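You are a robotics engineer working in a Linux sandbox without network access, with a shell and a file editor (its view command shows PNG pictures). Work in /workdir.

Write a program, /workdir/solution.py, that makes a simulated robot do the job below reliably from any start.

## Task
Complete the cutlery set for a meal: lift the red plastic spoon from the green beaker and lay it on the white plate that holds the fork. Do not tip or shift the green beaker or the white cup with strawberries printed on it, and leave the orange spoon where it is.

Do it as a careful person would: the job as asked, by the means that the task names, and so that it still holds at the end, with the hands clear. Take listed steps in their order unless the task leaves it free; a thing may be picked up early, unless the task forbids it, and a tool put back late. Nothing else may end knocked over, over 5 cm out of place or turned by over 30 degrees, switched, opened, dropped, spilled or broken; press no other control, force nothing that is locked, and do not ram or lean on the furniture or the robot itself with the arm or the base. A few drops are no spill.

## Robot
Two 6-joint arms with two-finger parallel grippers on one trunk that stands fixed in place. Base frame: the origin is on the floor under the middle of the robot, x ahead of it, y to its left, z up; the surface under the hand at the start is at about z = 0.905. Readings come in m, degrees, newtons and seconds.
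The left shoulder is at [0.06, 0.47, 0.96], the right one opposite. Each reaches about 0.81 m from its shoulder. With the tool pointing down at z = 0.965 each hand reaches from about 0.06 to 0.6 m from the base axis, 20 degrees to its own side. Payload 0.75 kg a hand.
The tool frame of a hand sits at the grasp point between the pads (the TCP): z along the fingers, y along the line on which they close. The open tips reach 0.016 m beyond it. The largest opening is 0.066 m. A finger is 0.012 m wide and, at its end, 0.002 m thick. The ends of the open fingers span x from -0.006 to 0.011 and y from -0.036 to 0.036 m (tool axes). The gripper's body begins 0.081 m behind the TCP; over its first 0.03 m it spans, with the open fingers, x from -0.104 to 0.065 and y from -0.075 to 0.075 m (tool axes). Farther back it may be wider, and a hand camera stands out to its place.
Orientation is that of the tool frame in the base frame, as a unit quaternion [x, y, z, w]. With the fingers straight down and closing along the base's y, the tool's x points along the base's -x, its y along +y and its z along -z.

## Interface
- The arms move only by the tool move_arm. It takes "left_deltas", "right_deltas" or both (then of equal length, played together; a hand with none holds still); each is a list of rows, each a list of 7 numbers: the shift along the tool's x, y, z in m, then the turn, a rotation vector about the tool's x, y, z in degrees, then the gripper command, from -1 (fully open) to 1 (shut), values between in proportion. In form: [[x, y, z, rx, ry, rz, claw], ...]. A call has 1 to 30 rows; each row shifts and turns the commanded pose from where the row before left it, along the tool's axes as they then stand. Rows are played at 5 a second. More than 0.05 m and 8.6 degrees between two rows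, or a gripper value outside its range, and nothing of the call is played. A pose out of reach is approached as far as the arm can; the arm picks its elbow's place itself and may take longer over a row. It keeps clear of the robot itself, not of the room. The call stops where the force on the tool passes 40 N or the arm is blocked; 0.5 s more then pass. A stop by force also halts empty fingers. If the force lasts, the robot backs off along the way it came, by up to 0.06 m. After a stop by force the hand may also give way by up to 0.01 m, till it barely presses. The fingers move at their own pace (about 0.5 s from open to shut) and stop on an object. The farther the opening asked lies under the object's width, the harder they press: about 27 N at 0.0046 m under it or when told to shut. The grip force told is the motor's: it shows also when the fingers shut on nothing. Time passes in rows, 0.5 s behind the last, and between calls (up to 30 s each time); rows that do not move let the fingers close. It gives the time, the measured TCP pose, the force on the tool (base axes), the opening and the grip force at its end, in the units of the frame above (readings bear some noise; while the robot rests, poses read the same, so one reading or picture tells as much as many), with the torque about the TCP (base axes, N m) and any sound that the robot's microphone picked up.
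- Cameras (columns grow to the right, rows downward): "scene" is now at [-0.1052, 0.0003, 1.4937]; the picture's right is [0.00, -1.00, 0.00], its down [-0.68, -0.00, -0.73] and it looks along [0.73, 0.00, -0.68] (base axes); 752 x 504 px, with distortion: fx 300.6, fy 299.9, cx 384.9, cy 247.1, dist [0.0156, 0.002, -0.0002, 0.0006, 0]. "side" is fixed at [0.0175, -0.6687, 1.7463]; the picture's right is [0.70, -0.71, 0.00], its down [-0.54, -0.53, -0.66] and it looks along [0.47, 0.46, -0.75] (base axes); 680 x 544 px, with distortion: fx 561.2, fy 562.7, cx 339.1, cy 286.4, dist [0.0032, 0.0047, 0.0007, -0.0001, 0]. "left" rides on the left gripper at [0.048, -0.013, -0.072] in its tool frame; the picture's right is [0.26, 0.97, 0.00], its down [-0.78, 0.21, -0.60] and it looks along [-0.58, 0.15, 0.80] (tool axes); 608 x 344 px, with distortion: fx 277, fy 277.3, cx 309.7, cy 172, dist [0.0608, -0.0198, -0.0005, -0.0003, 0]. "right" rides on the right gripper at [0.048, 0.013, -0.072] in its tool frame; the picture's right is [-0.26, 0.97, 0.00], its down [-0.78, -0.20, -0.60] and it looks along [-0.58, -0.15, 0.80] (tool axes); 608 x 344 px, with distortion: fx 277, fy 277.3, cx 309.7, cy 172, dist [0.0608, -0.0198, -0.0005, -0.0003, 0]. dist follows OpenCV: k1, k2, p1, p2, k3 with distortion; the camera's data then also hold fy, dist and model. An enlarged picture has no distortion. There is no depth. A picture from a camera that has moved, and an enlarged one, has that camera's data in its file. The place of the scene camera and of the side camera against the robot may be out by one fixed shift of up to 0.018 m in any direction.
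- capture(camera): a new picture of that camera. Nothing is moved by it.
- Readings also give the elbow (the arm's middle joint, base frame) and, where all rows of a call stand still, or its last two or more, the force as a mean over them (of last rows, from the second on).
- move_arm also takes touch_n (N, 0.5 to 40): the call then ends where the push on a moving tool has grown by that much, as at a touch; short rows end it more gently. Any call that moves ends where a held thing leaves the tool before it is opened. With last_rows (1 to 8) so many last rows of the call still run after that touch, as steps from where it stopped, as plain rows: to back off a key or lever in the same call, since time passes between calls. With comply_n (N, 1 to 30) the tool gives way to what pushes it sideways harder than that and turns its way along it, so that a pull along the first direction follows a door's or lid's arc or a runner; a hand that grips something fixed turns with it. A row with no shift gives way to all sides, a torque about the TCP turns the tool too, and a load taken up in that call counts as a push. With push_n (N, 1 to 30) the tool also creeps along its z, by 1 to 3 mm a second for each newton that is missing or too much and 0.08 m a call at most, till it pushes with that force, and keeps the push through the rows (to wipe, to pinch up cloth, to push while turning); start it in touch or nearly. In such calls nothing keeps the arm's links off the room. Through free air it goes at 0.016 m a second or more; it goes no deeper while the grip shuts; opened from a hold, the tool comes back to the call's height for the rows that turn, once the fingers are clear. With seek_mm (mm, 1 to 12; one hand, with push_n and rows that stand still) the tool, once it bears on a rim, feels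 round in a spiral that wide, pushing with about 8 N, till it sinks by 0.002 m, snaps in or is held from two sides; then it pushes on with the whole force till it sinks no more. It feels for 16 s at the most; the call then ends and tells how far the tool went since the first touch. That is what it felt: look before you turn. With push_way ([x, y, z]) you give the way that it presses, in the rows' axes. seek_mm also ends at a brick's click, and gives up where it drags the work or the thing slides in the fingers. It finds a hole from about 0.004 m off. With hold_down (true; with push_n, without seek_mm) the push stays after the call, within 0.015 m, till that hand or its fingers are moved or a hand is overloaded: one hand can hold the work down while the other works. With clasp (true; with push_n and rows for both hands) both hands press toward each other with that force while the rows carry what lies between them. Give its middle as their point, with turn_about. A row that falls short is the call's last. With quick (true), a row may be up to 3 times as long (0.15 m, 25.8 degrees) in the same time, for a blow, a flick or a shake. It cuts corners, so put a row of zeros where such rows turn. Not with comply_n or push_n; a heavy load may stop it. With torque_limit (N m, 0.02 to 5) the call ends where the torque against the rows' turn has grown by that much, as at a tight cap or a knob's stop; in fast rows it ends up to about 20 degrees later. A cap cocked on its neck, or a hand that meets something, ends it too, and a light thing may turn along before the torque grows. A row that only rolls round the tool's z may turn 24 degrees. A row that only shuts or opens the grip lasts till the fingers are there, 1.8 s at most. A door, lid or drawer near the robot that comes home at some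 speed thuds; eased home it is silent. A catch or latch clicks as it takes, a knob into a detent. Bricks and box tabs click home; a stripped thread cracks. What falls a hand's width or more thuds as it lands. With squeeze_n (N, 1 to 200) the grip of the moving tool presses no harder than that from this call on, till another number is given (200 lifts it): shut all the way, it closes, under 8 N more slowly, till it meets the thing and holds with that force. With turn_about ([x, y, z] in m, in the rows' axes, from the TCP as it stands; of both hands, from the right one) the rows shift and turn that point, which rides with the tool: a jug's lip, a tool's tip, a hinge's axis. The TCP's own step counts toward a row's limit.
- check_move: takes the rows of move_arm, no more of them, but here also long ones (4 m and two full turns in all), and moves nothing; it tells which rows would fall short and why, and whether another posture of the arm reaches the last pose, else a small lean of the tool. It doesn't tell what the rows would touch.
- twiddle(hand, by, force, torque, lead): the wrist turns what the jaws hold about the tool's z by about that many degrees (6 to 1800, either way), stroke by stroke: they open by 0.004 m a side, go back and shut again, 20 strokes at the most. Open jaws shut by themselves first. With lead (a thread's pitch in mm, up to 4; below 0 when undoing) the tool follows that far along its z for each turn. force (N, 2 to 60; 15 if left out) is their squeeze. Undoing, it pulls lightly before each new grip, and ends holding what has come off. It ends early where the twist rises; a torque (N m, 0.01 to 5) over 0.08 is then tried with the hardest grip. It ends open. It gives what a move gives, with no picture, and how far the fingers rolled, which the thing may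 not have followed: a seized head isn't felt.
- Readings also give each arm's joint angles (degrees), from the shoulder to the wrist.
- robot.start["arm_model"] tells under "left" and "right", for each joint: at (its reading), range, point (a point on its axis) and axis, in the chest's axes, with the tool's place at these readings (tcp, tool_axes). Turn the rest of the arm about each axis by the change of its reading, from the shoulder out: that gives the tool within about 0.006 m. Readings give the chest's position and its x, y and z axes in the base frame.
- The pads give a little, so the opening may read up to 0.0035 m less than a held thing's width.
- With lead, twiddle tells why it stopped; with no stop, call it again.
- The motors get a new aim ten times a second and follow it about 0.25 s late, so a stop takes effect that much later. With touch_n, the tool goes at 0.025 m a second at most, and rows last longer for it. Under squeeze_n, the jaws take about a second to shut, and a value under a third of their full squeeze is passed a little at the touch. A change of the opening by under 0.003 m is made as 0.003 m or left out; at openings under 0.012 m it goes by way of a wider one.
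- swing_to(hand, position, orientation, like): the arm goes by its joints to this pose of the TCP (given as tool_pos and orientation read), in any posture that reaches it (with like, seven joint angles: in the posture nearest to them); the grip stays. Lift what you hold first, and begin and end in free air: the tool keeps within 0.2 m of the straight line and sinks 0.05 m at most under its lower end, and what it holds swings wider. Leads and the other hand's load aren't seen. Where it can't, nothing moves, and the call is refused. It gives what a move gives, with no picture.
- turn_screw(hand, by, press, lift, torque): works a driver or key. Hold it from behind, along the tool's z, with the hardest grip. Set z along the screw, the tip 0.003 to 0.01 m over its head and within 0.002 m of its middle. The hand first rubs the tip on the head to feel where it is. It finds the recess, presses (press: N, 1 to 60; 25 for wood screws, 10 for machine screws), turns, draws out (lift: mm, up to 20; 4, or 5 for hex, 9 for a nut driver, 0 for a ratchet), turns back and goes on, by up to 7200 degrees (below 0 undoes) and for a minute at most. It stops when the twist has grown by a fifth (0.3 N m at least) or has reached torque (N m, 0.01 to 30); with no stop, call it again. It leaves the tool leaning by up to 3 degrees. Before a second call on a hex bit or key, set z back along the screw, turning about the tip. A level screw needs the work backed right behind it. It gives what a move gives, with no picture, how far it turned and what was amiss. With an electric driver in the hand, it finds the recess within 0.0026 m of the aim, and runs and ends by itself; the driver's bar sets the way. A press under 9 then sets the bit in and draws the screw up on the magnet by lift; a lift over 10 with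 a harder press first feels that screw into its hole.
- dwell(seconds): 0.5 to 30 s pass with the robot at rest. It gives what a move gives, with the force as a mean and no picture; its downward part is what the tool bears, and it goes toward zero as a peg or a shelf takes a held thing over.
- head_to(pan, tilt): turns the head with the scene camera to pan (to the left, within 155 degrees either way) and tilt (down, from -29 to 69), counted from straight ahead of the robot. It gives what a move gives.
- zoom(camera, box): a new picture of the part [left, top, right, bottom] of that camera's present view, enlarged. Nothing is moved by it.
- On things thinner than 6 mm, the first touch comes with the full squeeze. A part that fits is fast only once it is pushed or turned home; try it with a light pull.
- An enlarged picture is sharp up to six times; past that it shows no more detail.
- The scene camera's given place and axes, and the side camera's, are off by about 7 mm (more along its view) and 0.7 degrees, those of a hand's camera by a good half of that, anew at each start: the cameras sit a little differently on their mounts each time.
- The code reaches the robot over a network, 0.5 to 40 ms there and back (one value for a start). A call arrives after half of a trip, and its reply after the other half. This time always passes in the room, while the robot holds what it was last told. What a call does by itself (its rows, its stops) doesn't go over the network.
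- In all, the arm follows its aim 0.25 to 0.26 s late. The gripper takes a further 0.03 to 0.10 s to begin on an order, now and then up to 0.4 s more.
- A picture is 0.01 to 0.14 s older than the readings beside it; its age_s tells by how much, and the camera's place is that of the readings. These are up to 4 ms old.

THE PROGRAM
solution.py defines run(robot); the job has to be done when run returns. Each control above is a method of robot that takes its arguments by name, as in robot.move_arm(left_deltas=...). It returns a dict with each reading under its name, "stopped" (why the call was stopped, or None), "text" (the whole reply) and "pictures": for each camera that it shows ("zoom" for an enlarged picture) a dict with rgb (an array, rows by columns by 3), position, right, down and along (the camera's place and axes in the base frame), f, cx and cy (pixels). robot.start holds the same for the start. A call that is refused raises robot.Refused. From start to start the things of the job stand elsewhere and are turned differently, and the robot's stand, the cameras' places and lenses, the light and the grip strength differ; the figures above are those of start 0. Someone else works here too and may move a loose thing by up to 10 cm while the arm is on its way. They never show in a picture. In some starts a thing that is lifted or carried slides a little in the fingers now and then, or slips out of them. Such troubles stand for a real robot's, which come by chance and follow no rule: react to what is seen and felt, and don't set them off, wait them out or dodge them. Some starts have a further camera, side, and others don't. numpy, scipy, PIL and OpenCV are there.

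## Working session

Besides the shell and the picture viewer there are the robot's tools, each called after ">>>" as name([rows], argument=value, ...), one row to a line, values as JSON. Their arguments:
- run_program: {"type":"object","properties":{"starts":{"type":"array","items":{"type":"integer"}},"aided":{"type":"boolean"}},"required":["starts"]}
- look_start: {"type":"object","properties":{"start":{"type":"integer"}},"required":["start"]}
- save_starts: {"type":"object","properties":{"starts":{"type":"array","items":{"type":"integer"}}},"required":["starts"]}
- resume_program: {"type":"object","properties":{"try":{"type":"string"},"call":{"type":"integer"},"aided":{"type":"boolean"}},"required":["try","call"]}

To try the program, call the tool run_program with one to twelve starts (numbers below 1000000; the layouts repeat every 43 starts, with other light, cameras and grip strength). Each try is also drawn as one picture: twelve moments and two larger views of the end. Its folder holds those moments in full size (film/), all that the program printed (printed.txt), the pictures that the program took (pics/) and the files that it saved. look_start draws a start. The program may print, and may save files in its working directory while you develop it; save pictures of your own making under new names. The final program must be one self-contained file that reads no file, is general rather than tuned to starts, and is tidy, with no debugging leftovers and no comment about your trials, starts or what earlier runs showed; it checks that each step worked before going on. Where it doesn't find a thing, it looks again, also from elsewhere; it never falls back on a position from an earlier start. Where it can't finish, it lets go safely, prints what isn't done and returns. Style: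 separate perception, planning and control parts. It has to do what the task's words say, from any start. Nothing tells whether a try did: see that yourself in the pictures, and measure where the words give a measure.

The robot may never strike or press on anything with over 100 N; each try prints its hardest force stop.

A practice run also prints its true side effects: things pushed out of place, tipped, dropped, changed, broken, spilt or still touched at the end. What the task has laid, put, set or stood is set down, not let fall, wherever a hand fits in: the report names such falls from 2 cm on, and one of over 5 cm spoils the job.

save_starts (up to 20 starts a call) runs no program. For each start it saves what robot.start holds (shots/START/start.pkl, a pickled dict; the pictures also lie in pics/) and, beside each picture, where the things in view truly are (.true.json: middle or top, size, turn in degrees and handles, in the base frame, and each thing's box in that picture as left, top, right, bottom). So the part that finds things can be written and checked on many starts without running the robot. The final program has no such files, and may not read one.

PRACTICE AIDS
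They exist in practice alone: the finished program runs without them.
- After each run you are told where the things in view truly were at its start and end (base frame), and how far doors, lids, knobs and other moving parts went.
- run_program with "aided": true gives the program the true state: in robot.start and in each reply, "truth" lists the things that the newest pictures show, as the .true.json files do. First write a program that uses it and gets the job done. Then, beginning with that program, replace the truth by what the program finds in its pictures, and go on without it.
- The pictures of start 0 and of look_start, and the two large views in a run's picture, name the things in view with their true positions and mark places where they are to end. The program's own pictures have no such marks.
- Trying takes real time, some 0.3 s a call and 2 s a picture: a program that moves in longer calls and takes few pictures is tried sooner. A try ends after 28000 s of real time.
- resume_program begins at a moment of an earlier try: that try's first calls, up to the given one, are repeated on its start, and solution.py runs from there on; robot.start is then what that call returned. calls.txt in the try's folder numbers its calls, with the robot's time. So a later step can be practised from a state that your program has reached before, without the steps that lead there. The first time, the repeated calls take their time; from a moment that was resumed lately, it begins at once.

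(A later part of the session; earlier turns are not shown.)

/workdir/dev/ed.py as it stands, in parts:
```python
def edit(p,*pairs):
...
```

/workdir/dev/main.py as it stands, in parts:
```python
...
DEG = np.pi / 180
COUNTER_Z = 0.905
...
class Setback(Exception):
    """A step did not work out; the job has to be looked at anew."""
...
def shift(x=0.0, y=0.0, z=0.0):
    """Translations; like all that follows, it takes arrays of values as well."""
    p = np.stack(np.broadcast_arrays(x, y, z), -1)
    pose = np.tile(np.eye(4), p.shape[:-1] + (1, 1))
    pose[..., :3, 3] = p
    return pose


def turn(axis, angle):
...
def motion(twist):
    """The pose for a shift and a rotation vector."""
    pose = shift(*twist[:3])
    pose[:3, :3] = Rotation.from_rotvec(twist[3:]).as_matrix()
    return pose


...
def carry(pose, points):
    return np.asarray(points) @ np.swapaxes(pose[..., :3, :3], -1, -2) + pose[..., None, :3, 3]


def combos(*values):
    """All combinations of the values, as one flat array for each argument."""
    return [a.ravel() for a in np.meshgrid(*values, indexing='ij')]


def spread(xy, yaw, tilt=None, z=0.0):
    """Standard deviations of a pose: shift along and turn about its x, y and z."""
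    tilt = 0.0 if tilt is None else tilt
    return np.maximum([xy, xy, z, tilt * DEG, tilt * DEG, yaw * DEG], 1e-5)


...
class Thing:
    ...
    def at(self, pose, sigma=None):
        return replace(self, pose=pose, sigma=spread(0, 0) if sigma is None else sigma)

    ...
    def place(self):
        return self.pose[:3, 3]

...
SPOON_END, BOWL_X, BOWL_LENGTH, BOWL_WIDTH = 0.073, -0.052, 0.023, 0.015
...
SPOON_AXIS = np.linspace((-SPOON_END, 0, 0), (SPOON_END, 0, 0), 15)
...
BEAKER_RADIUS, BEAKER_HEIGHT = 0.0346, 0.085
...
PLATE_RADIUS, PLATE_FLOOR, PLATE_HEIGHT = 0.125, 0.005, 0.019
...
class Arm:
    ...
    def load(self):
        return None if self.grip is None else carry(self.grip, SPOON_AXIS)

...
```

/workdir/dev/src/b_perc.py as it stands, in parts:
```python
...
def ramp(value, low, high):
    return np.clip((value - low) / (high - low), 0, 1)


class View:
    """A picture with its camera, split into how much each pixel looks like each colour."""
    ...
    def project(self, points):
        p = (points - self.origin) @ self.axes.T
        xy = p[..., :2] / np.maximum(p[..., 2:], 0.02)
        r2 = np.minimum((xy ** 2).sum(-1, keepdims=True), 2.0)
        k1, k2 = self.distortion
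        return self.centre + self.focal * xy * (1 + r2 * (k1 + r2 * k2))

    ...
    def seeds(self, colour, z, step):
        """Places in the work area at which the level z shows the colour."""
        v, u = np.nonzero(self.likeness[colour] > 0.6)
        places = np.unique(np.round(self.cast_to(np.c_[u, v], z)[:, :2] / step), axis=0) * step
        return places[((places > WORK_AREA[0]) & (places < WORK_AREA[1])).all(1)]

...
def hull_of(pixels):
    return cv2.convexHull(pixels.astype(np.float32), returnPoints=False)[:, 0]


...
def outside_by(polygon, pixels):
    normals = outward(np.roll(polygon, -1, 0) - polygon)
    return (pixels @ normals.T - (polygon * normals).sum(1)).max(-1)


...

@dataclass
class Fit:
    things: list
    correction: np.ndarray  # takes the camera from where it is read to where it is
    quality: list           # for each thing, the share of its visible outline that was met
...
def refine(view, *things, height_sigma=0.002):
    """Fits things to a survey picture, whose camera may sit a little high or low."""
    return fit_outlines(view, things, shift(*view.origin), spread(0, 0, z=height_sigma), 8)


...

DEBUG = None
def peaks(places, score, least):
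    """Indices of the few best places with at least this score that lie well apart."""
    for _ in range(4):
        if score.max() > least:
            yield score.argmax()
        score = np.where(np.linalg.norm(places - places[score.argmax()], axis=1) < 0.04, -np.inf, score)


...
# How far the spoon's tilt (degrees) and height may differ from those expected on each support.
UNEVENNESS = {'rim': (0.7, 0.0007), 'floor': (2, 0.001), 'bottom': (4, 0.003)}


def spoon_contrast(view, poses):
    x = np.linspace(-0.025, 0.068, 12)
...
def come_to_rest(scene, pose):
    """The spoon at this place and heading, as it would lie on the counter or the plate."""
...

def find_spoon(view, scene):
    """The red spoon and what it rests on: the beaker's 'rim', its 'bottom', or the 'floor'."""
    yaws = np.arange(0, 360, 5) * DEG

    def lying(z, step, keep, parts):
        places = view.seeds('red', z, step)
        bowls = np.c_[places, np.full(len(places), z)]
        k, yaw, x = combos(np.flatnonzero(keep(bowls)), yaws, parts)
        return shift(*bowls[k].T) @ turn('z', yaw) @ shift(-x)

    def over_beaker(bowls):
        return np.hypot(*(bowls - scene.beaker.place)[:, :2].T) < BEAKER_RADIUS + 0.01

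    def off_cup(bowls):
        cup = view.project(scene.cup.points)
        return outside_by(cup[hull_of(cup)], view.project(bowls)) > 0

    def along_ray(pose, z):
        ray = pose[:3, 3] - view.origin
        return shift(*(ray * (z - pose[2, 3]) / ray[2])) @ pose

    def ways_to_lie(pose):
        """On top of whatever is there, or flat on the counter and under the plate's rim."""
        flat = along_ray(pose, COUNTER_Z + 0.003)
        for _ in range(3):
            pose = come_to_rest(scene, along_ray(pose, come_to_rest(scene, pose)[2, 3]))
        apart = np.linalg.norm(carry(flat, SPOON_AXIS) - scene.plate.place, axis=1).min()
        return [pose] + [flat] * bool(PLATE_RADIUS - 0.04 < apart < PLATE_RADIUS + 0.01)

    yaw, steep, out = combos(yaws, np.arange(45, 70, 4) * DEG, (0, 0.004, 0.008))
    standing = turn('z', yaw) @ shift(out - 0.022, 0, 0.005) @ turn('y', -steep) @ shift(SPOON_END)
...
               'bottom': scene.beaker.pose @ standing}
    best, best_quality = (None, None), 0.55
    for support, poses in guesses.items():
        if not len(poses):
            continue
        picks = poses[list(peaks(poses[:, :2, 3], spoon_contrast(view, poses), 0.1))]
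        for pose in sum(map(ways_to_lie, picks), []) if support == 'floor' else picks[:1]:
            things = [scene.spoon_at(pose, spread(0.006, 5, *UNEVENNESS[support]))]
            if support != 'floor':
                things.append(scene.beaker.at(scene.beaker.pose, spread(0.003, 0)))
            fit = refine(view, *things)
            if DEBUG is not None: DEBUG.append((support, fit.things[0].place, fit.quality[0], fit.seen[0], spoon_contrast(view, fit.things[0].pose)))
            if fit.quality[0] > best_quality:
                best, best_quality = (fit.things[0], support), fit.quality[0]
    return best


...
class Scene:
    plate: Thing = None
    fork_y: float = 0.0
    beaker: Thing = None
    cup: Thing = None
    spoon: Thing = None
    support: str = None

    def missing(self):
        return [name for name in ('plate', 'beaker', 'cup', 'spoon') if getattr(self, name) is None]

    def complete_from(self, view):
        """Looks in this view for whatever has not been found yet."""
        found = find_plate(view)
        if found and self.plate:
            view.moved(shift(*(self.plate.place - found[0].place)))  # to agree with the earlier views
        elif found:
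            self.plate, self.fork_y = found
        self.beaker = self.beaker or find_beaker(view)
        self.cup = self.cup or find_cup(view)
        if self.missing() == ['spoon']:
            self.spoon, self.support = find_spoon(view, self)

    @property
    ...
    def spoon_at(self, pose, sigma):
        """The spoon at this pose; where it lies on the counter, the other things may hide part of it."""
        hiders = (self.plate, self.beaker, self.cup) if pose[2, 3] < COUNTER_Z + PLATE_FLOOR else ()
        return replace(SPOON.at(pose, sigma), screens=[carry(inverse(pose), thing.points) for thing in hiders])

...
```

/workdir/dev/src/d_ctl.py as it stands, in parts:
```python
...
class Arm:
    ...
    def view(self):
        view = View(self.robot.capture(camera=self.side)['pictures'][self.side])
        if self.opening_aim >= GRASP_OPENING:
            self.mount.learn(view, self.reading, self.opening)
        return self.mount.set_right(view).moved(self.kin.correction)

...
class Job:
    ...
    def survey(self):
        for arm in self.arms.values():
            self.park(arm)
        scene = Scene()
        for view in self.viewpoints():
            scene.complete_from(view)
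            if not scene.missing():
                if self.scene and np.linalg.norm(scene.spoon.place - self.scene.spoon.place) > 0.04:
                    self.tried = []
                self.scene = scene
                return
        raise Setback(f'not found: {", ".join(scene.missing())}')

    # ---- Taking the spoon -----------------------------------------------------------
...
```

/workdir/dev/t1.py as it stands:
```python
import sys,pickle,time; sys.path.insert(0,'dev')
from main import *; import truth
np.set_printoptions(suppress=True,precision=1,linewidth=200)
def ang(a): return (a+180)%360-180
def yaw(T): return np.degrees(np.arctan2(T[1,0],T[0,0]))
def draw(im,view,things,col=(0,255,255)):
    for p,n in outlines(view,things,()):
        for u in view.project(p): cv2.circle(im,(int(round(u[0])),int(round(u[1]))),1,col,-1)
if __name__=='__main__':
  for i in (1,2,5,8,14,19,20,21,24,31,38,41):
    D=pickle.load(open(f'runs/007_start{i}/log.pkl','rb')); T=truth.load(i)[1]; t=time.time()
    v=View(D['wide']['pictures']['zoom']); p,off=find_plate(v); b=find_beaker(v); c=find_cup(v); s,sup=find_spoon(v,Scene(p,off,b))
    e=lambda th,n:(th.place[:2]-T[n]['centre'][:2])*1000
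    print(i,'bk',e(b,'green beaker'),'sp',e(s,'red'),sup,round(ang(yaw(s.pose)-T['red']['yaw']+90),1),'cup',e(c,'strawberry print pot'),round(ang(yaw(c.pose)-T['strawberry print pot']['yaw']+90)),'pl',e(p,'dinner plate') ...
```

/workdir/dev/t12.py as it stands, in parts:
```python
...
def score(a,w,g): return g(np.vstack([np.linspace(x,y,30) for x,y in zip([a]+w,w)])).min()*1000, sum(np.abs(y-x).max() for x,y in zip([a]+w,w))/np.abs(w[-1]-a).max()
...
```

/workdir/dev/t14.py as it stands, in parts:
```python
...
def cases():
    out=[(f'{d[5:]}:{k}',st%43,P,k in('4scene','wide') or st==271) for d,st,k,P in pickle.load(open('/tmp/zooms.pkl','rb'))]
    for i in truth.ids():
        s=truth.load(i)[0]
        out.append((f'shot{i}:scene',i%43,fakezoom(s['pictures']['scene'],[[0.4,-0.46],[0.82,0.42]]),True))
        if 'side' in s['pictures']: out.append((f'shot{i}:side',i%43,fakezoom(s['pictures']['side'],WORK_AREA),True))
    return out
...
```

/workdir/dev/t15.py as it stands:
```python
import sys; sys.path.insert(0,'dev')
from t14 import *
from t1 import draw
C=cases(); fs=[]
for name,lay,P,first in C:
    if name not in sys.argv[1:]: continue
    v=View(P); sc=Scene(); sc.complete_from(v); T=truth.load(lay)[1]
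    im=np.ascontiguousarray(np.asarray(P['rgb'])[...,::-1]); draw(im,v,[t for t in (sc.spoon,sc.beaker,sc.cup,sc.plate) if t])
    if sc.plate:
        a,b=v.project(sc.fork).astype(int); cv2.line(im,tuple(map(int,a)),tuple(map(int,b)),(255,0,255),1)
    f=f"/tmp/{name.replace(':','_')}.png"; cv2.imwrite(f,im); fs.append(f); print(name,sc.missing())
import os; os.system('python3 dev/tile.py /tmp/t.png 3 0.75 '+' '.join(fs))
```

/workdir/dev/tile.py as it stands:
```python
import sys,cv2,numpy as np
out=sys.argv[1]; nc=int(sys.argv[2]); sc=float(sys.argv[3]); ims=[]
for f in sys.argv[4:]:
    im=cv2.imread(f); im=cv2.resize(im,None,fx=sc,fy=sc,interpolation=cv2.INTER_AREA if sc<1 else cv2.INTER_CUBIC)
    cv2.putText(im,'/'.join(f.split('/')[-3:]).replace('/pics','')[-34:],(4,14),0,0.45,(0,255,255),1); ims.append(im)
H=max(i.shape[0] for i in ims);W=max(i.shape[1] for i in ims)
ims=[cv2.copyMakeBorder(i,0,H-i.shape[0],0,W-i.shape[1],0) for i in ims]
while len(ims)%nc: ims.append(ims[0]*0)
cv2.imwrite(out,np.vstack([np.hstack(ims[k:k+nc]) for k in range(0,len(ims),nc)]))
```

```bash
cd /workdir && python3 - <<'E'
import sys; sys.path.insert(0,'dev'); from ed import edit
edit('b_perc.py',
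("DEBUG = None\n",""),
(("def find_spoon(view, scene):","""

@dataclass
class Scene:"""),
'''def find_spoon(view, scene):
    """Likely poses of the red spoon, each with a certainty and with what the spoon then rests on.

    That is the beaker's 'rim', its 'bottom', or the 'floor', which is the counter or the plate.
    """
    yaws = np.arange(0, 360, 5) * DEG

    def lying(z, step, keep, parts):
        places = view.seeds('red', z, step)
        reds = np.c_[places, np.full(len(places), z)]
        k, yaw, part = combos(np.flatnonzero(keep(reds)), yaws, parts)
        return shift(*reds[k].T) @ turn('z', yaw) @ shift(-part)

    def over_beaker(reds):
        return np.hypot(*(reds - scene.beaker.place)[:, :2].T) < BEAKER_RADIUS + 0.01

    def off_cup(reds):
        cup = view.project(scene.cup.points)
        return outside_by(cup[hull_of(cup)], view.project(reds)) > 0

    def along_ray(pose, z):
        ray = pose[:3, 3] - view.origin
        return shift(*(ray * (z - pose[2, 3]) / ray[2])) @ pose

    def ways_to_lie(pose):
        """On top of whatever is there, or flat on the counter and under the plate's rim."""
        flat = along_ray(pose, COUNTER_Z + 0.003)
        for _ in range(3):
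            pose = come_to_rest(scene, along_ray(pose, come_to_rest(scene, pose)[2, 3]))
        apart = np.linalg.norm(carry(flat, SPOON_AXIS) - scene.plate.place, axis=1).min()
        return [pose] + [flat] * bool(PLATE_RADIUS - 0.04 < apart < PLATE_RADIUS + 0.01)

    yaw, steep, out = combos(yaws, np.arange(45, 70, 4) * DEG, (0, 0.004, 0.008))
    standing = turn('z', yaw) @ shift(out - 0.022, 0, 0.005) @ turn('y', -steep) @ shift(SPOON_END)
    guesses = {'rim': lying(COUNTER_Z + BEAKER_HEIGHT + 0.003, 0.004, over_beaker, [BOWL_X]),
               'floor': lying(COUNTER_Z + 0.01, 0.006, off_cup, [BOWL_X, 0.06]),
               'bottom': scene.beaker.pose @ standing}
    for support, poses in guesses.items():
        poses = poses[list(peaks(poses[:, :2, 3], spoon_contrast(view, poses), 0.1))]
        for pose in sum(map(ways_to_lie, poses), []) if support == 'floor' else poses[:1]:
            things = [scene.spoon_at(pose, spread(0.006, 5, *UNEVENNESS[support]))]
            if support != 'floor':
                things.append(scene.beaker.at(scene.beaker.pose, spread(0.003, 0)))
            fit = refine(view, *things)
            quality = fit.quality[0] * ramp(fit.seen[0], 0, 35)
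            if quality > 0.55:
                yield quality + HEAD_START[support], fit.things[0], support
'''),
("""UNEVENNESS = {'rim': (0.7, 0.0007), 'floor': (2, 0.001), 'bottom': (4, 0.003)}
""","""UNEVENNESS = {'rim': (0.7, 0.0007), 'floor': (2, 0.001), 'bottom': (4, 0.003)}
# A spoon on the beaker also matches one that lies behind it, but hardly the other way round.
HEAD_START = {'rim': 0.25, 'floor': 0.0, 'bottom': 0.15}
"""),
("""        if score.max() > least:
            yield score.argmax()
""","""        if score.max(initial=least) <= least:
            return
        yield score.argmax()
"""),
("""    support: str = None
""","""    support: str = None
    certainty: float = 0.0  # of the spoon's place
"""),
("""        if self.missing() == ['spoon']:
            self.spoon, self.support = find_spoon(view, self)
""","""        if self.plate and self.beaker and self.cup:
            for certainty, spoon, support in find_spoon(view, self):
                if certainty > self.certainty:
                    self.certainty, self.spoon, self.support = certainty, spoon, support
"""),
("""        \"\"\"Looks in this view for whatever has not been found yet.\"\"\"""","""        \"\"\"Looks in this view for whatever has not been found yet, and for a surer sight of the spoon.\"\"\""""))
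edit('d_ctl.py',
("""            if not scene.missing():
                if self.scene and np.linalg.norm(scene.spoon.place - self.scene.spoon.place) > 0.04:
                    self.tried = []
                self.scene = scene
                return
        raise Setback(f'not found: {", ".join(scene.missing())}')
""","""            if scene.certainty > 0.72:
                break
        if scene.missing():
            raise Setback(f'not found: {", ".join(scene.missing())}')
        if self.scene and np.linalg.norm(scene.spoon.place - self.scene.spoon.place) > 0.04:
            self.tried = []
        self.scene = scene
"""))
E
python3 dev/build.py dbg.py drop.py; cat > dev/t18.py <<'E'
import sys,glob; sys.path.insert(0,'dev')
from t14 import *
def two(j):
    name,lay,P,first=C[j]
    v=View(P); sc=Scene(); sc.complete_from(v)
    if not sc.spoon: return name,None,first
    return name,[(s,(t.place[:2]*1000).round().astype(int).tolist(),round(float(q),2)) for q,t,s in sorted(find_spoon(v,sc),key=lambda d:-d[0])],first
C=[c for c in cases() if not (c[0].startswith('shot') and 'scene' in c[0]) and not c[0].startswith('009')]
with Pool(2) as p: R=p.map(two,range(len(C)),4)
pickle.dump(R,open('/tmp/sp.pkl','wb'))
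print('first, not rim',[(n,c) for n,c,f in R if f and (not c or c[0][0]!='rim')])
print('first, margins',sorted((round(c[0][2]-c[1][2],2),n,c[1][0]) for n,c,f in R if f and c and len(c)>1)[:6])
print('first, least',sorted((c[0][2],n) for n,c,f in R if f and c)[:4])
print('later by beaker',[(n,c[:2]) for n,c,f in R if not f and c and c[0][0]!='rim' and any(x[0]!='floor' for x in c)])
print('later rim',[(n,c[0][2]) for n,c,f in R if not f and c and c[0][0]=='rim'])
E
OMP_NUM_THREADS=1 python3 dev/t18.py
```

```text
first, not rim [('020_start271:65scene', None), ('020_start271:85scene', [('floor', [609, 126], 1.0)]), ('shot1003:side', None), ('shot1017:side', None)]
first, margins [(0.22, '007_start24:wide', 'floor'), (0.22, '020_start282:4scene', 'floor'), (0.25, '011_start147:4scene', 'floor'), (0.25, '013_start43:4scene', 'floor'), (0.25, '014_start89:4scene', 'floor'), (0.25, '017_start132:4scene', 'floor')]
first, least [(0.95, '007_start19:wide'), (0.97, '010_start19:4scene'), (0.98, '013_start62:4scene'), (1.0, '020_start271:85scene')]
later by beaker []
later rim [('010_start20:7scene', 1.25), ('010_start20:10scene', 1.25), ('010_start20:13scene', 1.25), ('010_start20:16scene', 1.25), ('010_start20:19scene', 1.25), ('012_start201:34scene', 0.81), ('012_start201:37scene', 0.81), ('012_start201:40scene', 0.8), ('012_start201:43scene', 0.8), ('012_start201:46scene', 0.8), ('012_start201:49scene', 0.81), ('012_start201:52scene', 0.81), ('012_start201:55scene', 0.81), ('014_start53:6scene', 1.2), ('017_start53:6scene', 1.21), ('017_start53:8side', 1.25), ('020_start282:6scene', 1.22), ('020_start282:8side', 1.25), ('020_start282:19scene', 1.21), ('020_start283:6scene', 1.19), ('020_start283:8side', 1.2)]
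```

```bash
cd /workdir && python3 dev/t15.py 012_start201:34scene 022_start316:32scene >/dev/null; python3 - <<'E'
import cv2,numpy as np,pickle
Z={(d[5:],k):P for d,s,k,P in pickle.load(open('/tmp/zooms.pkl','rb'))}
a=np.ascontiguousarray(Z['012_start201','34scene']['rgb'][...,::-1]); b=cv2.imread('/tmp/012_start201_34scene.png')
cv2.imwrite('/tmp/t.png',cv2.resize(np.hstack([a[130:310,280:520],b[130:310,280:520]]),None,fx=2.5,fy=2.5,interpolation=cv2.INTER_CUBIC))
E
grep -v "settle\|fit" runs/012_start201/notes.txt | cut -c1-125 | head -12
```

```text
[5 5s] survey rim spoon[539.3 -60.6 993. ] beaker[509.3 -84.5] cup[ 652. -150.] plate[591.  190.5]
[7 15s] TAKE left x20 roll42 lean-12 flip1 skew0 cam [-4.2 -4.2  2. ]
[22 32s] shut l opening 2.3 force 32.2
[24 35s] check_grip l opening 2.3 pinch[20. -0. -0.] roll0 lean-12 skew-0
[27 40s] DROP at [ 550.4   27.1 1059.7]
[28 40s] SETBACK in check_grip the left hand does not hold the spoon
[28 40s] check_grip l opening 0.0 none
[28 40s] SETBACK in lay the left hand does not hold the spoon
[28 40s] lay done
[35 52s] survey floor spoon[602.7 -11.2 907.7] beaker[493.8 -88.4] cup[ 649. -150.] plate[591.  190.5]
[38 54s] survey floor spoon[602.6 -11.2 907.7] beaker[493.8 -88.4] cup[ 649. -150.] plate[591.  190.5]
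[41 56s] survey floor spoon[602.6 -11.2 907.7] beaker[493.8 -88.4] cup[ 649. -150.] plate[591.  190.5]
```

View /tmp/t.png

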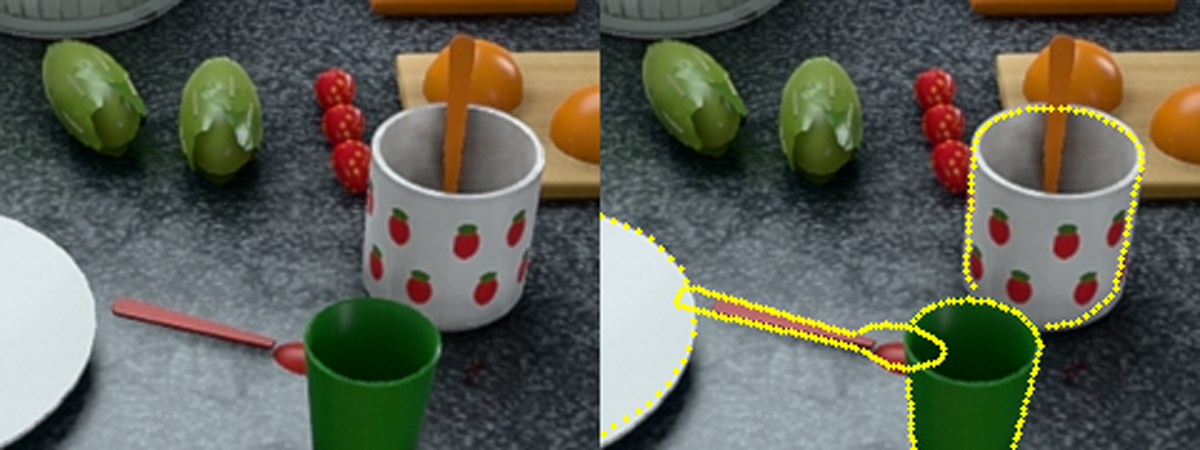

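```bash
cd /workdir && python3 - <<'E'
import sys; sys.path.insert(0,'dev'); from ed import edit
edit('b_perc.py',
("HEAD_START = {'rim': 0.25, 'floor': 0.0, 'bottom': 0.15}","FAVOUR = {'rim': 1.2, 'floor': 1.0, 'bottom': 1.1}"),
("yield quality + HEAD_START[support],","yield quality * FAVOUR[support],"))
E
python3 dev/build.py dbg.py drop.py; OMP_NUM_THREADS=1 python3 dev/t18.py | cut -c1-700; cat dev/t12.py dev/replay.py; python3 - <<'E'
# how high and how near the counter's edge is the spoon carried in logged runs?
import sys,glob,pickle; sys.path.insert(0,'/workdir/dev')
from main import *; import truth
np.set_printoptions(suppress=True,precision=0,linewidth=200)
for d in sorted(glob.glob('/workdir/runs/021*')+glob.glob('/workdir/runs/017*')):
    start,LOG=pickle.load(open(d+'/log.pkl','rb')); edge=truth.load(int(d.split('start')[1])%43)[1]['dinner plate']['centre'][0]-0.135
    prev=start; pts=[]
    for n,k,r in LOG:
        if n=='move_arm':
            for side in ('left','right'):
                rows=k.get(side+'_deltas')
                if rows and rows[0][6]>0.99 and prev[side+'_opening']<0.03:
                    T=shift(*prev[side+'_tool_pos']); T[:3,:3]=Rotation.from_quat(prev[side+'_orientation']).as_matrix()
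                    for row in rows:
                        T=T@motion(np.r_[row[:3],np.array(row[3:6])*DEG]); pts.append(T[:3,3].copy())
        if 'left_opening' in r: prev=r
    pts=np.array(pts); print(d[-12:],len(pts),'min x-edge %.0f'%((pts[:,0].min()-edge)*1000),'max z %.0f'%(pts[:,2].max()*1000),'rows>1.17:',(pts[:,2]>1.17).sum(),'rows near edge:',(pts[:,0]<edge+0.03).sum())
E
```

```text
first, not rim [('020_start271:65scene', None), ('020_start271:85scene', [('floor', [609, 126], 1.0)]), ('shot1003:side', None), ('shot1017:side', None)]
first, margins [(0.16, '007_start24:wide', 'floor'), (0.16, '020_start282:4scene', 'floor'), (0.2, '011_start147:4scene', 'floor'), (0.2, '013_start43:4scene', 'floor'), (0.2, '014_start89:4scene', 'floor'), (0.2, '017_start132:4scene', 'floor')]
first, least [(0.84, '007_start19:wide'), (0.86, '010_start19:4scene'), (0.87, '013_start62:4scene'), (0.92, '007_start38:wide')]
later by beaker [('012_start201:34scene', [('floor', [603, -4], 0.77), ('floor', [604, -4], 0.77)]), ('012_start201:37scene', [('floor', [604, -4], 0.78), ('floor', [603, -4], 0.77)]), ('012_start201:40scene', [('floor', [604, -4], 0.78), ('floor', [603, -4], 0.77)]), ('012_start201:43scene', [('floor', [604, -4], 0.78), ('floor', [603, -4], 0.77)]), ('012_start201:46scene', [('floor', [604, -4], 0.78), ('floor', [603, -4], 0.77)]), ('012_start201:49scene', [('floor', [603, -4], 0.77), ('floor', [604, -4], 0.77)]), ('012_start201:52scene', [('floor', [604, -4], 0.78), ('floor', [603, -4], 0.77)]), ('012_start201:55scene', [('floor', [603, -4], 0.77), ('floor', [604, -4], 0.77)])]
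later rim [('010_start20:7scene', 1.2), ('010_start20:10scene', 1.2), ('010_start20:13scene', 1.2), ('010_start20:16scene', 1.2), ('010_start20:19scene', 1.2), ('014_start53:6scene', 1.14), ('017_start53:6scene', 1.16), ('017_start53:8side', 1.2), ('020_start282:6scene', 1.17), ('020_start282:8side', 1.2), ('020_start282:19scene', 1.15), ('020_start283:6scene', 1.13), ('020_start283:8side', 1.13)]
import sys,glob,time; sys.path.insert(0,'dev')
from replay import *; import main_018, io, contextlib
new=main.plan_route; R=[]
def score(a,w,g): return g(np.vstack([np.linspace(x,y,30) for x,y in zip([a]+w,w)])).min()*1000, sum(np.abs(y-x).max() for x,y in zip([a]+w,w))/np.abs(w[-1]-a).max()
def pr(kin,a,b,g):
    w=main_018.plan_route(kin,a,b,g); t=time.time(); n=new(kin,a,b,g); t=time.time()-t
    want=min(40,g(a)*1000-3,g(b)*1000-3); o,nn=score(a,w,g),score(a,n,g); R.append(nn[0])
    if min(o[0],nn[0])<want-2 or max(o[1],nn[1])>2.3 or t>1: print(run[5:],kin.side[0],f'want{want:.0f} old {o[0]:.0f} x{o[1]:.1f} new {nn[0]:.0f} x{nn[1]:.1f} {t:.1f}s',np.round(a/DEG),np.round(b/DEG),file=sys.stderr)
    return w
main.plan_route=pr
for run in sys.argv[1:]:
    with contextlib.redirect_stdout(io.StringIO()):
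        try: replay(run)
        except Exception as e: print(run,repr(e),file=sys.stderr)
print(len(R),np.sort(R)[:8])
import sys,pickle; sys.path.insert(0,'/workdir/dev')
import main; from main import *
np.set_printoptions(suppress=True,precision=1,linewidth=200)
class Done(BaseException): pass
class Fake:
    class Refused(Exception): pass
    def __init__(s,run,upto=10**6): s.start,s.log=pickle.load(open(run+'/log.pkl','rb')); s.n=0; s.upto=upto
    def __getattr__(s,name):
        def f(**k):
            if s.n>=min(s.upto,len(s.log)) or s.log[s.n][0]!=name: raise Done(f'{s.n} {name}')
            s.n+=1; return s.log[s.n-1][2]
        return f
def replay(run,upto=10**6):
    job=Job(Fake(run,upto))
    try: job.carry_out()
    except Done as e: print('stopped at',e)
    return job
017_start116 67 min x-edge 58 max z 1098 rows>1.17: 0 rows near edge: 0
017_start124 95 min x-edge 17 max z 1217 rows>1.17: 8 rows near edge: 9
017_start126 50 min x-edge 95 max z 1105 rows>1.17: 0 rows near edge: 0
017_start127 84 min x-edge 38 max z 1245 rows>1.17: 5 rows near edge: 0
017_start132 45 min x-edge 80 max z 1097 rows>1.17: 0 rows near edge: 0
/017_start49 105 min x-edge 69 max z 1216 rows>1.17: 6 rows near edge: 0
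/017_start53 55 min x-edge 72 max z 1191 rows>1.17: 2 rows near edge: 0
/017_start66 85 min x-edge -40 max z 1233 rows>1.17: 8 rows near edge: 16
/017_start77 79 min x-edge 60 max z 1100 rows>1.17: 0 rows near edge: 0
/017_start91 74 min x-edge 69 max z 1143 rows>1.17: 0 rows near edge: 0
021_start270 92 min x-edge 51 max z 1121 rows>1.17: 0 rows near edge: 0
021_start283 102 min x-edge 12 max z 1147 rows>1.17: 0 rows near edge: 24
021_start284 89 min x-edge -39 max z 1178 rows>1.17: 1 rows near edge: 15
021_start285 54 min x-edge 66 max z 1097 rows>1.17: 0 rows near edge: 0
021_start286 44 min x-edge -50 max z 1086 rows>1.17: 0 rows near edge: 15
021_start289 70 min x-edge 64 max z 1105 rows>1.17: 0 rows near edge: 0
021_start290 94 min x-edge -15 max z 1165 rows>1.17: 0 rows near edge: 31
021_start291 65 min x-edge 56 max z 1116 rows>1.17: 0 rows near edge: 0
021_start293 45 min x-edge -14 max z 1100 rows>1.17: 0 rows near edge: 15
021_start294 84 min x-edge 73 max z 1104 rows>1.17: 0 rows near edge: 0
021_start295 48 min x-edge 70 max z 1098 rows>1.17: 0 rows near edge: 0
021_start297 42 min x-edge -48 max z 1084 rows>1.17: 0 rows near edge: 15
```

>>> run_program(starts=[310,316,201,335,338,342])

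```text
start 310: the program ran to its end; ended at 224 s after 168 calls; force stops 0; side effects: baby spoon on the floor; picture: runs/023_start310/film.png
truly, at the start (base frame, m): baby spoon middle [0.506, -0.111, 0.993], turned -59.0 degrees; dinner plate middle [0.61, 0.15, 0.914], turned 90.0 degrees; green beaker middle [0.538, -0.092, 0.948], turned -59.0 degrees; strawberry print pot middle [0.638, -0.254, 0.955], turned -55.0 degrees; used green bowl middle [0.34, -0.86, 0.936], turned 130.0 degrees; blender speed dial middle [0.27, -0.997, 0.99], turned to 0.0 degrees (shut 0.0, open 120.0); dishwasher power button middle [0.212, -0.74, 0.771], slid to -0.0 (shut 0.0, open 0.002); used side plate middle [0.09, -0.9, 0.914], turned 130.0 degrees; fork middle [0.574, 0.198, 0.919], turned 89.0 degrees; dishwasher program dial middle [0.152, -0.731, 0.777], turned to 0.0 degrees (shut 0.0, open 240.0); blender middle [0.27, -1.09, 0.98], turned -180.0 degrees
truly, at the end (base frame, m): dinner plate middle [0.61, 0.15, 0.914], turned 90.0 degrees; green beaker middle [0.538, -0.092, 0.948], turned -59.0 degrees; strawberry print pot middle [0.638, -0.254, 0.955], turned -55.0 degrees; baby spoon middle [0.615, -0.27, 0.977], turned -54.0 degrees; used green bowl middle [0.34, -0.86, 0.936], turned 130.0 degrees
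truly, parts that move: blender speed dial turns from 0 (shut) to 120 (open) degrees: 0 at the start, 0 to 0 on the way, 0 at the end; dishwasher power button slides from 0 (shut) to 2 (open) mm: -0 at the start, -0 to -0 on the way, -0 at the end; dishwasher program dial turns from 0 (shut) to 240 (open) degrees: 0 at the start, 0 to 0 on the way, 0 at the end; inner bench cabinet drawer slides from 0 (shut) to 380 (open) mm: 0 at the start, 0 to 0 on the way, 0 at the end
The left arm fell short: made-up slip
Setback: the left hand does not hold the spoon
Setback: no hand can reach the red spoon safely
Setback: no hand can reach the red spoon safely
Setback: no hand can reach the red spoon safely
Setback: no hand can reach the red spoon safely
Setback: no hand can reach the red spoon safely
Setback: no hand can reach the red spoon safely
Setback: no hand can reach the red spoon safely
Setback: no hand can reach the red spoon safely
Not done: the red spoon has not been laid on the plate.

start 316: the program ran to its end; ended at 187 s after 89 calls; force stops 0; side effects: none; picture: runs/023_start316/film.png
truly, at the start (base frame, m): baby spoon middle [0.471, -0.062, 0.993], turned -40.0 degrees; dinner plate middle [0.56, 0.2, 0.914], turned 90.0 degrees; green beaker middle [0.495, -0.034, 0.948], turned -40.0 degrees; strawberry print pot middle [0.523, -0.245, 0.955], turned -88.0 degrees; used green bowl middle [0.29, -0.81, 0.936], turned 130.0 degrees; fork middle [0.524, 0.248, 0.919], turned 89.0 degrees; used side plate middle [0.04, -0.85, 0.914], turned 130.0 degrees; batter jug middle [0.757, -0.6, 0.965], turned -100.0 degrees; measuring jug middle [0.743, -0.82, 0.975], turned 150.0 degrees
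truly, at the end (base frame, m): baby spoon middle [0.623, -0.124, 0.907], turned 85.0 degrees; dinner plate middle [0.56, 0.2, 0.914], turned 90.0 degrees; green beaker middle [0.495, -0.034, 0.948], turned -40.0 degrees; strawberry print pot middle [0.523, -0.245, 0.955], turned -88.0 degrees; baby spoon middle [0.495, -0.246, 0.977], turned -88.0 degrees; fork middle [0.524, 0.248, 0.919], turned 89.0 degrees; used green bowl middle [0.29, -0.81, 0.936], turned 130.0 degrees; dishwasher power button middle [0.162, -0.69, 0.771], slid to -0.0 (shut 0.0, open 0.002)
truly, parts that move: dishwasher power button slides from 0 (shut) to 2 (open) mm: -0 at the start, -0 to -0 on the way, -0 at the end; inner bench cabinet drawer slides from 0 (shut) to 380 (open) mm: 0 at the start, 0 to 0 on the way, 0 at the end
The right arm fell short: made-up slip
Setback: the right hand does not hold the spoon
Setback: seen from near, the spoon is out of reach for the right hand
Setback: seen from near, the spoon is out of reach for the right hand
Setback: seen from near, the spoon is out of reach for the right hand
Setback: seen from near, the spoon is out of reach for the right hand
Setback: seen from near, the spoon is out of reach for the right hand
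Setback: seen from near, the spoon is out of reach for the right hand
Setback: seen from near, the spoon is out of reach for the right hand
Setback: seen from near, the spoon is out of reach for the right hand
Not done: the red spoon has not been laid on the plate.

start 201: the program ran to its end; ended at 317 s after 188 calls; force stops 0; side effects: baby spoon was dropped, not set down; picture: runs/023_start201/film.png
truly, at the start (base frame, m): baby spoon middle [0.513, -0.046, 0.993], turned 129.0 degrees; dinner plate middle [0.56, 0.2, 0.914], turned 90.0 degrees; green beaker middle [0.484, -0.07, 0.948], turned 129.0 degrees; strawberry print pot middle [0.618, -0.135, 0.955], turned 84.0 degrees; used green bowl middle [0.29, -0.81, 0.936], turned 130.0 degrees; blender speed dial middle [0.22, -0.947, 0.99], turned to 0.0 degrees (shut 0.0, open 120.0); fork middle [0.524, 0.248, 0.919], turned 89.0 degrees; dishwasher power button middle [0.162, -0.69, 0.771], slid to -0.0 (shut 0.0, open 0.002); used side plate middle [0.04, -0.85, 0.914], turned 130.0 degrees; blender middle [0.22, -1.04, 0.98], turned -180.0 degrees; dishwasher program dial middle [0.102, -0.681, 0.777], turned to 0.0 degrees (shut 0.0, open 240.0); batter jug middle [0.757, -0.6, 0.965], turned -100.0 degrees; measuring jug middle [0.743, -0.82, 0.975], turned 150.0 degrees
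truly, at the end (base frame, m): baby spoon middle [0.495, -0.088, 0.982], turned 111.0 degrees; dinner plate middle [0.56, 0.2, 0.914], turned 90.0 degrees; green beaker middle [0.484, -0.07, 0.948], turned 129.0 degrees; strawberry print pot middle [0.618, -0.135, 0.955], turned 84.0 degrees; used green bowl middle [0.29, -0.81, 0.936], turned 130.0 degrees; fork middle [0.524, 0.248, 0.919], turned 89.0 degrees; dishwasher power button middle [0.162, -0.69, 0.771], slid to -0.0 (shut 0.0, open 0.002); dishwasher program dial middle [0.102, -0.681, 0.777], turned to 0.0 degrees (shut 0.0, open 240.0)
truly, parts that move: blender speed dial turns from 0 (shut) to 120 (open) degrees: 0 at the start, 0 to 0 on the way, 0 at the end; dishwasher power button slides from 0 (shut) to 2 (open) mm: -0 at the start, -0 to -0 on the way, -0 at the end; dishwasher program dial turns from 0 (shut) to 240 (open) degrees: 0 at the start, 0 to 0 on the way, 0 at the end; thermometer power button slides from 0 (shut) to 3 (open) mm: -0 at the start, -0 to -0 on the way, -0 at the end; dial turns from 0 (shut) to 355 (open) degrees: 0 at the start, 0 to 0 on the way, 0 at the end; label maker print button slides from 0 (shut) to 3 (open) mm: -0 at the start, -0 to -0 on the way, -0 at the end; label maker power button slides from 0 (shut) to 3 (open) mm: -0 at the start, -0 to -0 on the way, -0 at the end; inner bench cabinet drawer slides from 0 (shut) to 380 (open) mm: 0 at the start, 0 to 0 on the way, 0 at the end
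The left arm fell short: made-up slip
Setback: the left hand does not hold the spoon
Setback: the right hand does not see the spoon where it should be
Setback: the left hand does not see the spoon where it should be
Setback: the right hand does not see the spoon where it should be
Setback: the right hand does not see the spoon where it should be
Setback: the right hand does not see the spoon where it should be
Setback: the left hand does not see the spoon where it should be
Setback: the left hand does not see the spoon where it should be
Setback: the left hand does not see the spoon where it should be
Not done: the red spoon has not been laid on the plate.

start 335: the program ran to its end; ended at 143 s after 99 calls; force stops 0; side effects: none; picture: runs/023_start335/film.png
truly, at the start (base frame, m): baby spoon middle [0.666, -0.064, 0.993], turned 50.0 degrees; dinner plate middle [0.56, 0.15, 0.914], turned 90.0 degrees; green beaker middle [0.638, -0.04, 0.948], turned 50.0 degrees; strawberry print pot middle [0.489, -0.333, 0.955], turned 151.0 degrees; fork middle [0.524, 0.198, 0.919], turned 89.0 degrees; baby spoon middle [0.503, -0.308, 0.977], turned 151.0 degrees
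truly, at the end (base frame, m): baby spoon middle [0.571, 0.117, 0.914], turned 86.0 degrees; dinner plate middle [0.56, 0.15, 0.914], turned 90.0 degrees; green beaker middle [0.638, -0.04, 0.948], turned 50.0 degrees; strawberry print pot middle [0.489, -0.333, 0.955], turned 151.0 degrees; baby spoon middle [0.503, -0.308, 0.977], turned 151.0 degrees; fork middle [0.525, 0.198, 0.919], turned 89.0 degrees; used green bowl middle [0.29, -0.86, 0.936], turned 130.0 degrees
truly, parts that move: thermometer power button slides from 0 (shut) to 3 (open) mm: -0 at the start, -0 to -0 on the way, -0 at the end; top end bench drawer slides from 0 (shut) to 380 (open) mm: 0 at the start, 0 to 0 on the way, 0 at the end; dial turns from 0 (shut) to 355 (open) degrees: 0 at the start, 0 to 0 on the way, 0 at the end
The left arm fell short: made-up slip
Setback: the left hand does not hold the spoon
The red spoon lies on the plate.

start 338: the program ran to its end; ended at 56 s after 47 calls; force stops 0; side effects: none; picture: runs/023_start338/film.png
truly, at the start (base frame, m): baby spoon middle [0.516, -0.035, 0.993], turned -167.0 degrees; dinner plate middle [0.56, 0.2, 0.914], turned 90.0 degrees; green beaker middle [0.525, -0.071, 0.948], turned -167.0 degrees; strawberry print pot middle [0.593, -0.191, 0.955], turned 168.0 degrees; used green bowl middle [0.29, -0.81, 0.936], turned 130.0 degrees; fork middle [0.524, 0.248, 0.919], turned 89.0 degrees; blender speed dial middle [0.22, -0.947, 0.99], turned to 0.0 degrees (shut 0.0, open 120.0); dishwasher power button middle [0.162, -0.69, 0.771], slid to -0.0 (shut 0.0, open 0.002); used side plate middle [0.04, -0.85, 0.914], turned 130.0 degrees; blender middle [0.22, -1.04, 0.98],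 turned -180.0 degrees; dishwasher program dial middle [0.102, -0.681, 0.777], turned to 0.0 degrees (shut 0.0, open 240.0); batter jug middle [0.757, -0.6, 0.965], turned -100.0 degrees; measuring jug middle [0.743, -0.82, 0.975], turned 150.0 degrees
truly, at the end (base frame, m): baby spoon middle [0.56, 0.175, 0.913], turned -93.0 degrees; dinner plate middle [0.56, 0.2, 0.914], turned 90.0 degrees; green beaker middle [0.525, -0.071, 0.948], turned -167.0 degrees; strawberry print pot middle [0.593, -0.191, 0.955], turned 168.0 degrees; used green bowl middle [0.29, -0.81, 0.936], turned 130.0 degrees; fork middle [0.524, 0.248, 0.919], turned 89.0 degrees; dishwasher power button middle [0.162, -0.69, 0.771], slid to -0.0 (shut 0.0, open 0.002); dishwasher program dial middle [0.102, -0.681, 0.777], turned to 0.0 degrees (shut 0.0, open 240.0)
truly, parts that move: blender speed dial turns from 0 (shut) to 120 (open) degrees: 0 at the start, 0 to 0 on the way, 0 at the end; dishwasher power button slides from 0 (shut) to 2 (open) mm: -0 at the start, -0 to -0 on the way, -0 at the end; dishwasher program dial turns from 0 (shut) to 240 (open) degrees: 0 at the start, 0 to 0 on the way, 0 at the end; thermometer power button slides from 0 (shut) to 3 (open) mm: -0 at the start, -0 to -0 on the way, -0 at the end; top end bench drawer slides from 0 (shut) to 380 (open) mm: 0 at the start, 0 to 0 on the way, 0 at the end; dial turns from 0 (shut) to 355 (open) degrees: 0 at the start, 0 to 0 on the way, 0 at the end
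The red spoon lies on the plate.

start 342: the program ran to its end; ended at 320 s after 233 calls; force stops 0; side effects: baby spoon was dropped, not set down; picture: runs/023_start342/film.png
truly, at the start (base frame, m): baby spoon middle [0.587, -0.124, 0.993], turned 43.0 degrees; dinner plate middle [0.61, 0.2, 0.914], turned 90.0 degrees; green beaker middle [0.562, -0.097, 0.948], turned 43.0 degrees; strawberry print pot middle [0.582, -0.266, 0.955], turned 105.0 degrees; used green bowl middle [0.34, -0.81, 0.936], turned 130.0 degrees; blender speed dial middle [0.27, -0.947, 0.99], turned to 0.0 degrees (shut 0.0, open 120.0); dishwasher power button middle [0.212, -0.69, 0.771], slid to -0.0 (shut 0.0, open 0.002); used side plate middle [0.09, -0.85, 0.914], turned 130.0 degrees; blender jug middle [0.245, -1.04, 1.158], turned -180.0 degrees; blender middle [0.27, -1.04, 0.98], turned -180.0 degrees; fork middle [0.574, 0.248, 0.919], turned 89.0 degrees; dishwasher program dial middle [0.152, -0.681, 0.777], turned to 0.0 degrees (shut 0.0, open 240.0)
truly, at the end (base frame, m): baby spoon middle [0.495, -0.179, 0.908], turned -110.0 degrees; dinner plate middle [0.61, 0.2, 0.914], turned 90.0 degrees; green beaker middle [0.562, -0.097, 0.948], turned 43.0 degrees; strawberry print pot middle [0.582, -0.266, 0.955], turned 105.0 degrees; used green bowl middle [0.34, -0.81, 0.936], turned 130.0 degrees; fork middle [0.574, 0.248, 0.919], turned 89.0 degrees; baby spoon middle [0.609, -0.259, 0.977], turned 105.0 degrees; dishwasher power button middle [0.212, -0.69, 0.771], slid to -0.0 (shut 0.0, open 0.002); dishwasher program dial middle [0.152, -0.681, 0.777], turned to 0.0 degrees (shut 0.0, open 240.0)
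truly, parts that move: blender speed dial turns from 0 (shut) to 120 (open) degrees: 0 at the start, 0 to 0 on the way, 0 at the end; dishwasher power button slides from 0 (shut) to 2 (open) mm: -0 at the start, -0 to -0 on the way, -0 at the end; dishwasher program dial turns from 0 (shut) to 240 (open) degrees: 0 at the start, 0 to 0 on the way, 0 at the end; inner bench cabinet drawer slides from 0 (shut) to 380 (open) mm: 0 at the start, 0 to 0 on the way, 0 at the end
The right arm fell short: made-up slip
Setback: the right hand does not hold the spoon
Setback: no surface was felt where it should be
Setback: no surface was felt where it should be
Setback: no surface was felt where it should be
Setback: no surface was felt where it should be
Setback: no surface was felt where it should be
Setback: no surface was felt where it should be
Setback: no surface was felt where it should be
Setback: no surface was felt where it should be
Not done: the red spoon has not been laid on the plate.
```

```bash
cd /workdir && echo 342; grep -A22 DROP runs/023_start342/notes.txt | tail -18 | cut -c1-150; echo 316;  grep -A10 DROP runs/023_start316/notes.txt | tail -7| cut -c1-150; echo 201;  grep -A24 DROP runs/023_start201/notes.txt | tail -19| cut -c1-150
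```

```text
342
[30 52s] survey floor spoon[ 492.4 -173.6  907.5] beaker[558.2 -92. ] cup[ 576.5 -261.2] plate[606.2 204.3]
[32 59s]   fit09 r99 q [92.  0.] [156, 0] d [-5.8 -1.6 -2.3] [-0.4 -1.3  0.9]
[32 59s] TAKE right x50 roll0 lean30 flip1 skew0 cam [-0.  -2.4 -2. ]
[33 61s] settle r q[ 52.  20.  88. -34.  66. -97.] miss[-1.2  0.2  0. ] lag[-0.4  0.1 -0.1  0.5 -0.5 -0.2]
[34 62s] settle r q[ 51.  21.  89. -33.  63. -97.] miss[-0.1 -0.1 -2.3] lag[-0.1 -0.1  0.  -0.2 -0.4  0.1]
[35 62s]   fit10 r45 q [100.   0.] [56, 0] d [ 1.1  0.5 -0.3] [-0.1 -0.1  0.1]
[36 64s] settle r q[ 51.  22.  91. -34.  60. -96.] miss[-1.2 -0.2 -0.3] lag[-0.1  0.1 -0.3 -0.5 -0.1  0.2]
[37 64s]   fit11 r27 q [100.   0.] [54, 0] d [ 0.4  0.5 -0.4] [-0.  -0.   0.1]
[46 71s] SETBACK in touch_down no surface was felt where it should be
[46 71s] touch_down r None read z 0.8910 corrected [ 432.5 -157.7  890.4]
[54 84s] survey floor spoon[ 492.4 -173.6  907.5] beaker[558.2 -92. ] cup[ 576.5 -261.2] plate[606.2 204.3]
[56 92s]   fit12 r99 q [95.  0.] [152, 0] d [-4.8 -4.4 -3.6] [-0.3 -1.3  0.8]
[56 92s] TAKE right x50 roll0 lean30 flip1 skew0 cam [-0. -3. -2.]
[57 94s] settle r q[ 52.  19.  89. -33.  65. -97.] miss[ 0.9 -0.6  1.2] lag[ 0.2 -0.2  0.2  0.  -0.3  0.1]
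[58 96s] settle r q[ 51.  20.  90. -34.  63. -96.] miss[-1.3  1.5  0.6] lag[-0.3 -0.1  0.2 -0.1 -0.2  0.4]
[59 96s]   fit13 r45 q [98.  0.] [57, 0] d [0.8 2.2 1.6] [-0.3 -0.1  0.3]
[64 101s] settle r q[ 51.  22.  91. -34.  60. -95.] miss[-0.2 -0.6 -0.2] lag[ 0.1 -0.3 -0.5 -0.1 -0.1  0.2]
[65 101s]   fit14 r27 q [100.   0.] [55, 0] d [0.7 0.  0.2] [-0. -0.  0.]
316
[22 36s] check_grip r opening 0.0 none
[28 46s] survey floor spoon[ 618.  -125.3  907.3] beaker[494.1 -34.5] cup[ 518.5 -246. ] plate[559.8 199.3]
[30 52s]   fit09 r99 q [ 94. 100.] [122, 11] d [15.2  5.4 -4.7] [-1.1  0.  -0.1]
[36 64s] survey floor spoon[ 618.  -125.3  907.3] beaker[493.9 -34.5] cup[ 518.5 -246. ] plate[559.8 199.3]
[38 71s]   fit10 r99 q [93.  0.] [116, 0] d [14.1  7.1 -9.1] [-0.3 -0.5 -0.4]
[44 81s] survey floor spoon[ 618.  -125.3  907.3] beaker[493.8 -34.5] cup[ 518.5 -246. ] plate[559.8 199.3]
[46 88s]   fit11 r99 q [100. 100.] [59, 26] d [ 9.   7.2 -3.3] [-2.2  0.8  0.1]
201
[29 47s] SETBACK in lay the left hand does not hold the spoon
[29 47s] lay done
[48 77s] survey rim spoon[ 538.5 -111.2  993. ] beaker[477.4 -70.4] cup[ 618.9 -138.3] plate[558.  203.4]
[50 84s]   fit09 r99 q [  8. 100.] [145, 70] d [-2.4 -1.7  0.5] [-0.3  1.6 -4.3]
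[68 111s] survey floor spoon[610.8  92.4 925.2] beaker[477.4 -70.5] cup[ 618.9 -138.3] plate[558.  203.4]
[70 117s]   fit10 r99 q [  0. 100.] [129, 40] d [-0.8  1.9  2.3] [ 1.1  1.  -0.5]
[88 144s] survey rim spoon[ 542.  -107.8  993. ] beaker[477.4 -70.4] cup[ 618.9 -138.3] plate[558.  203.4]
[90 150s]   fit11 r99 q [ 25. 100.] [110, 70] d [ 2.6 -9.3  1.7] [ 1.3 -2.1 -6.1]
[107 174s] survey rim spoon[547.3 -19.6 992.9] beaker[477.4 -70.4] cup[ 618.9 -138.3] plate[558.  203.4]
[109 181s]   fit12 r99 q [ 0. 93.] [131, 71] d [4.9 3.4 4.9] [ 3.3  1.5 -0.5]
[126 207s] survey rim spoon[ 514.9 -156.   993. ] beaker[477.4 -70.4] cup[ 618.9 -138.3] plate[558.  203.4]
[128 216s]   fit13 r99 q [  3. 100.] [150, 64] d [ -3.9 -10.7  14.3] [ 1.1 -3.3 -0.3]
[145 241s] survey floor spoon[611.9  92.9 925.2] beaker[477.4 -70.4] cup[ 618.9 -138.3] plate[558.  203.4]
[147 247s]   fit14 r99 q [  0. 100.] [132, 34] d [-0.   1.   2.2] [ 1.3  0.5 -0.4]
[164 270s] survey bottom spoon[493.3 -86.7 976.4] beaker[477.4 -70.4] cup[ 618.9 -138.3] plate[558.  203.4]
[166 277s]   fit15 r99 q [ 17. 100.] [149, 76] d [ -1.6 -10.6  -2.7] [-0.2 -0.3 -3. ]
[183 302s] survey floor spoon[606.1  91.3 925.4] beaker[477.4 -70.4] cup[ 618.9 -138.3] plate[558.  203.4]
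[185 308s]   fit16 r99 q [  0. 100.] [129, 40] d [1.3 0.9 0.9] [ 1.   0.2 -0.3]
[188 317s] END
```

```bash
cd /workdir && python3 - <<'E'
import glob,os,cv2
z=sorted(glob.glob('/workdir/runs/023_start201/pics/*zoom.png')); print(z[:5])
im=cv2.imread(z[1]); cv2.imwrite('/tmp/a.png',cv2.resize(im[150:330,280:520],None,fx=2,fy=2,interpolation=cv2.INTER_CUBIC))
os.system('python3 dev/tile.py /tmp/t.png 3 0.8 /tmp/a.png runs/023_start201/fit09.jpg runs/023_start201/fit15.jpg')
E
```

```text
['/workdir/runs/023_start201/pics/005_zoom.png', '/workdir/runs/023_start201/pics/044_zoom.png', '/workdir/runs/023_start201/pics/046_zoom.png', '/workdir/runs/023_start201/pics/048_zoom.png', '/workdir/runs/023_start201/pics/068_zoom.png']
```

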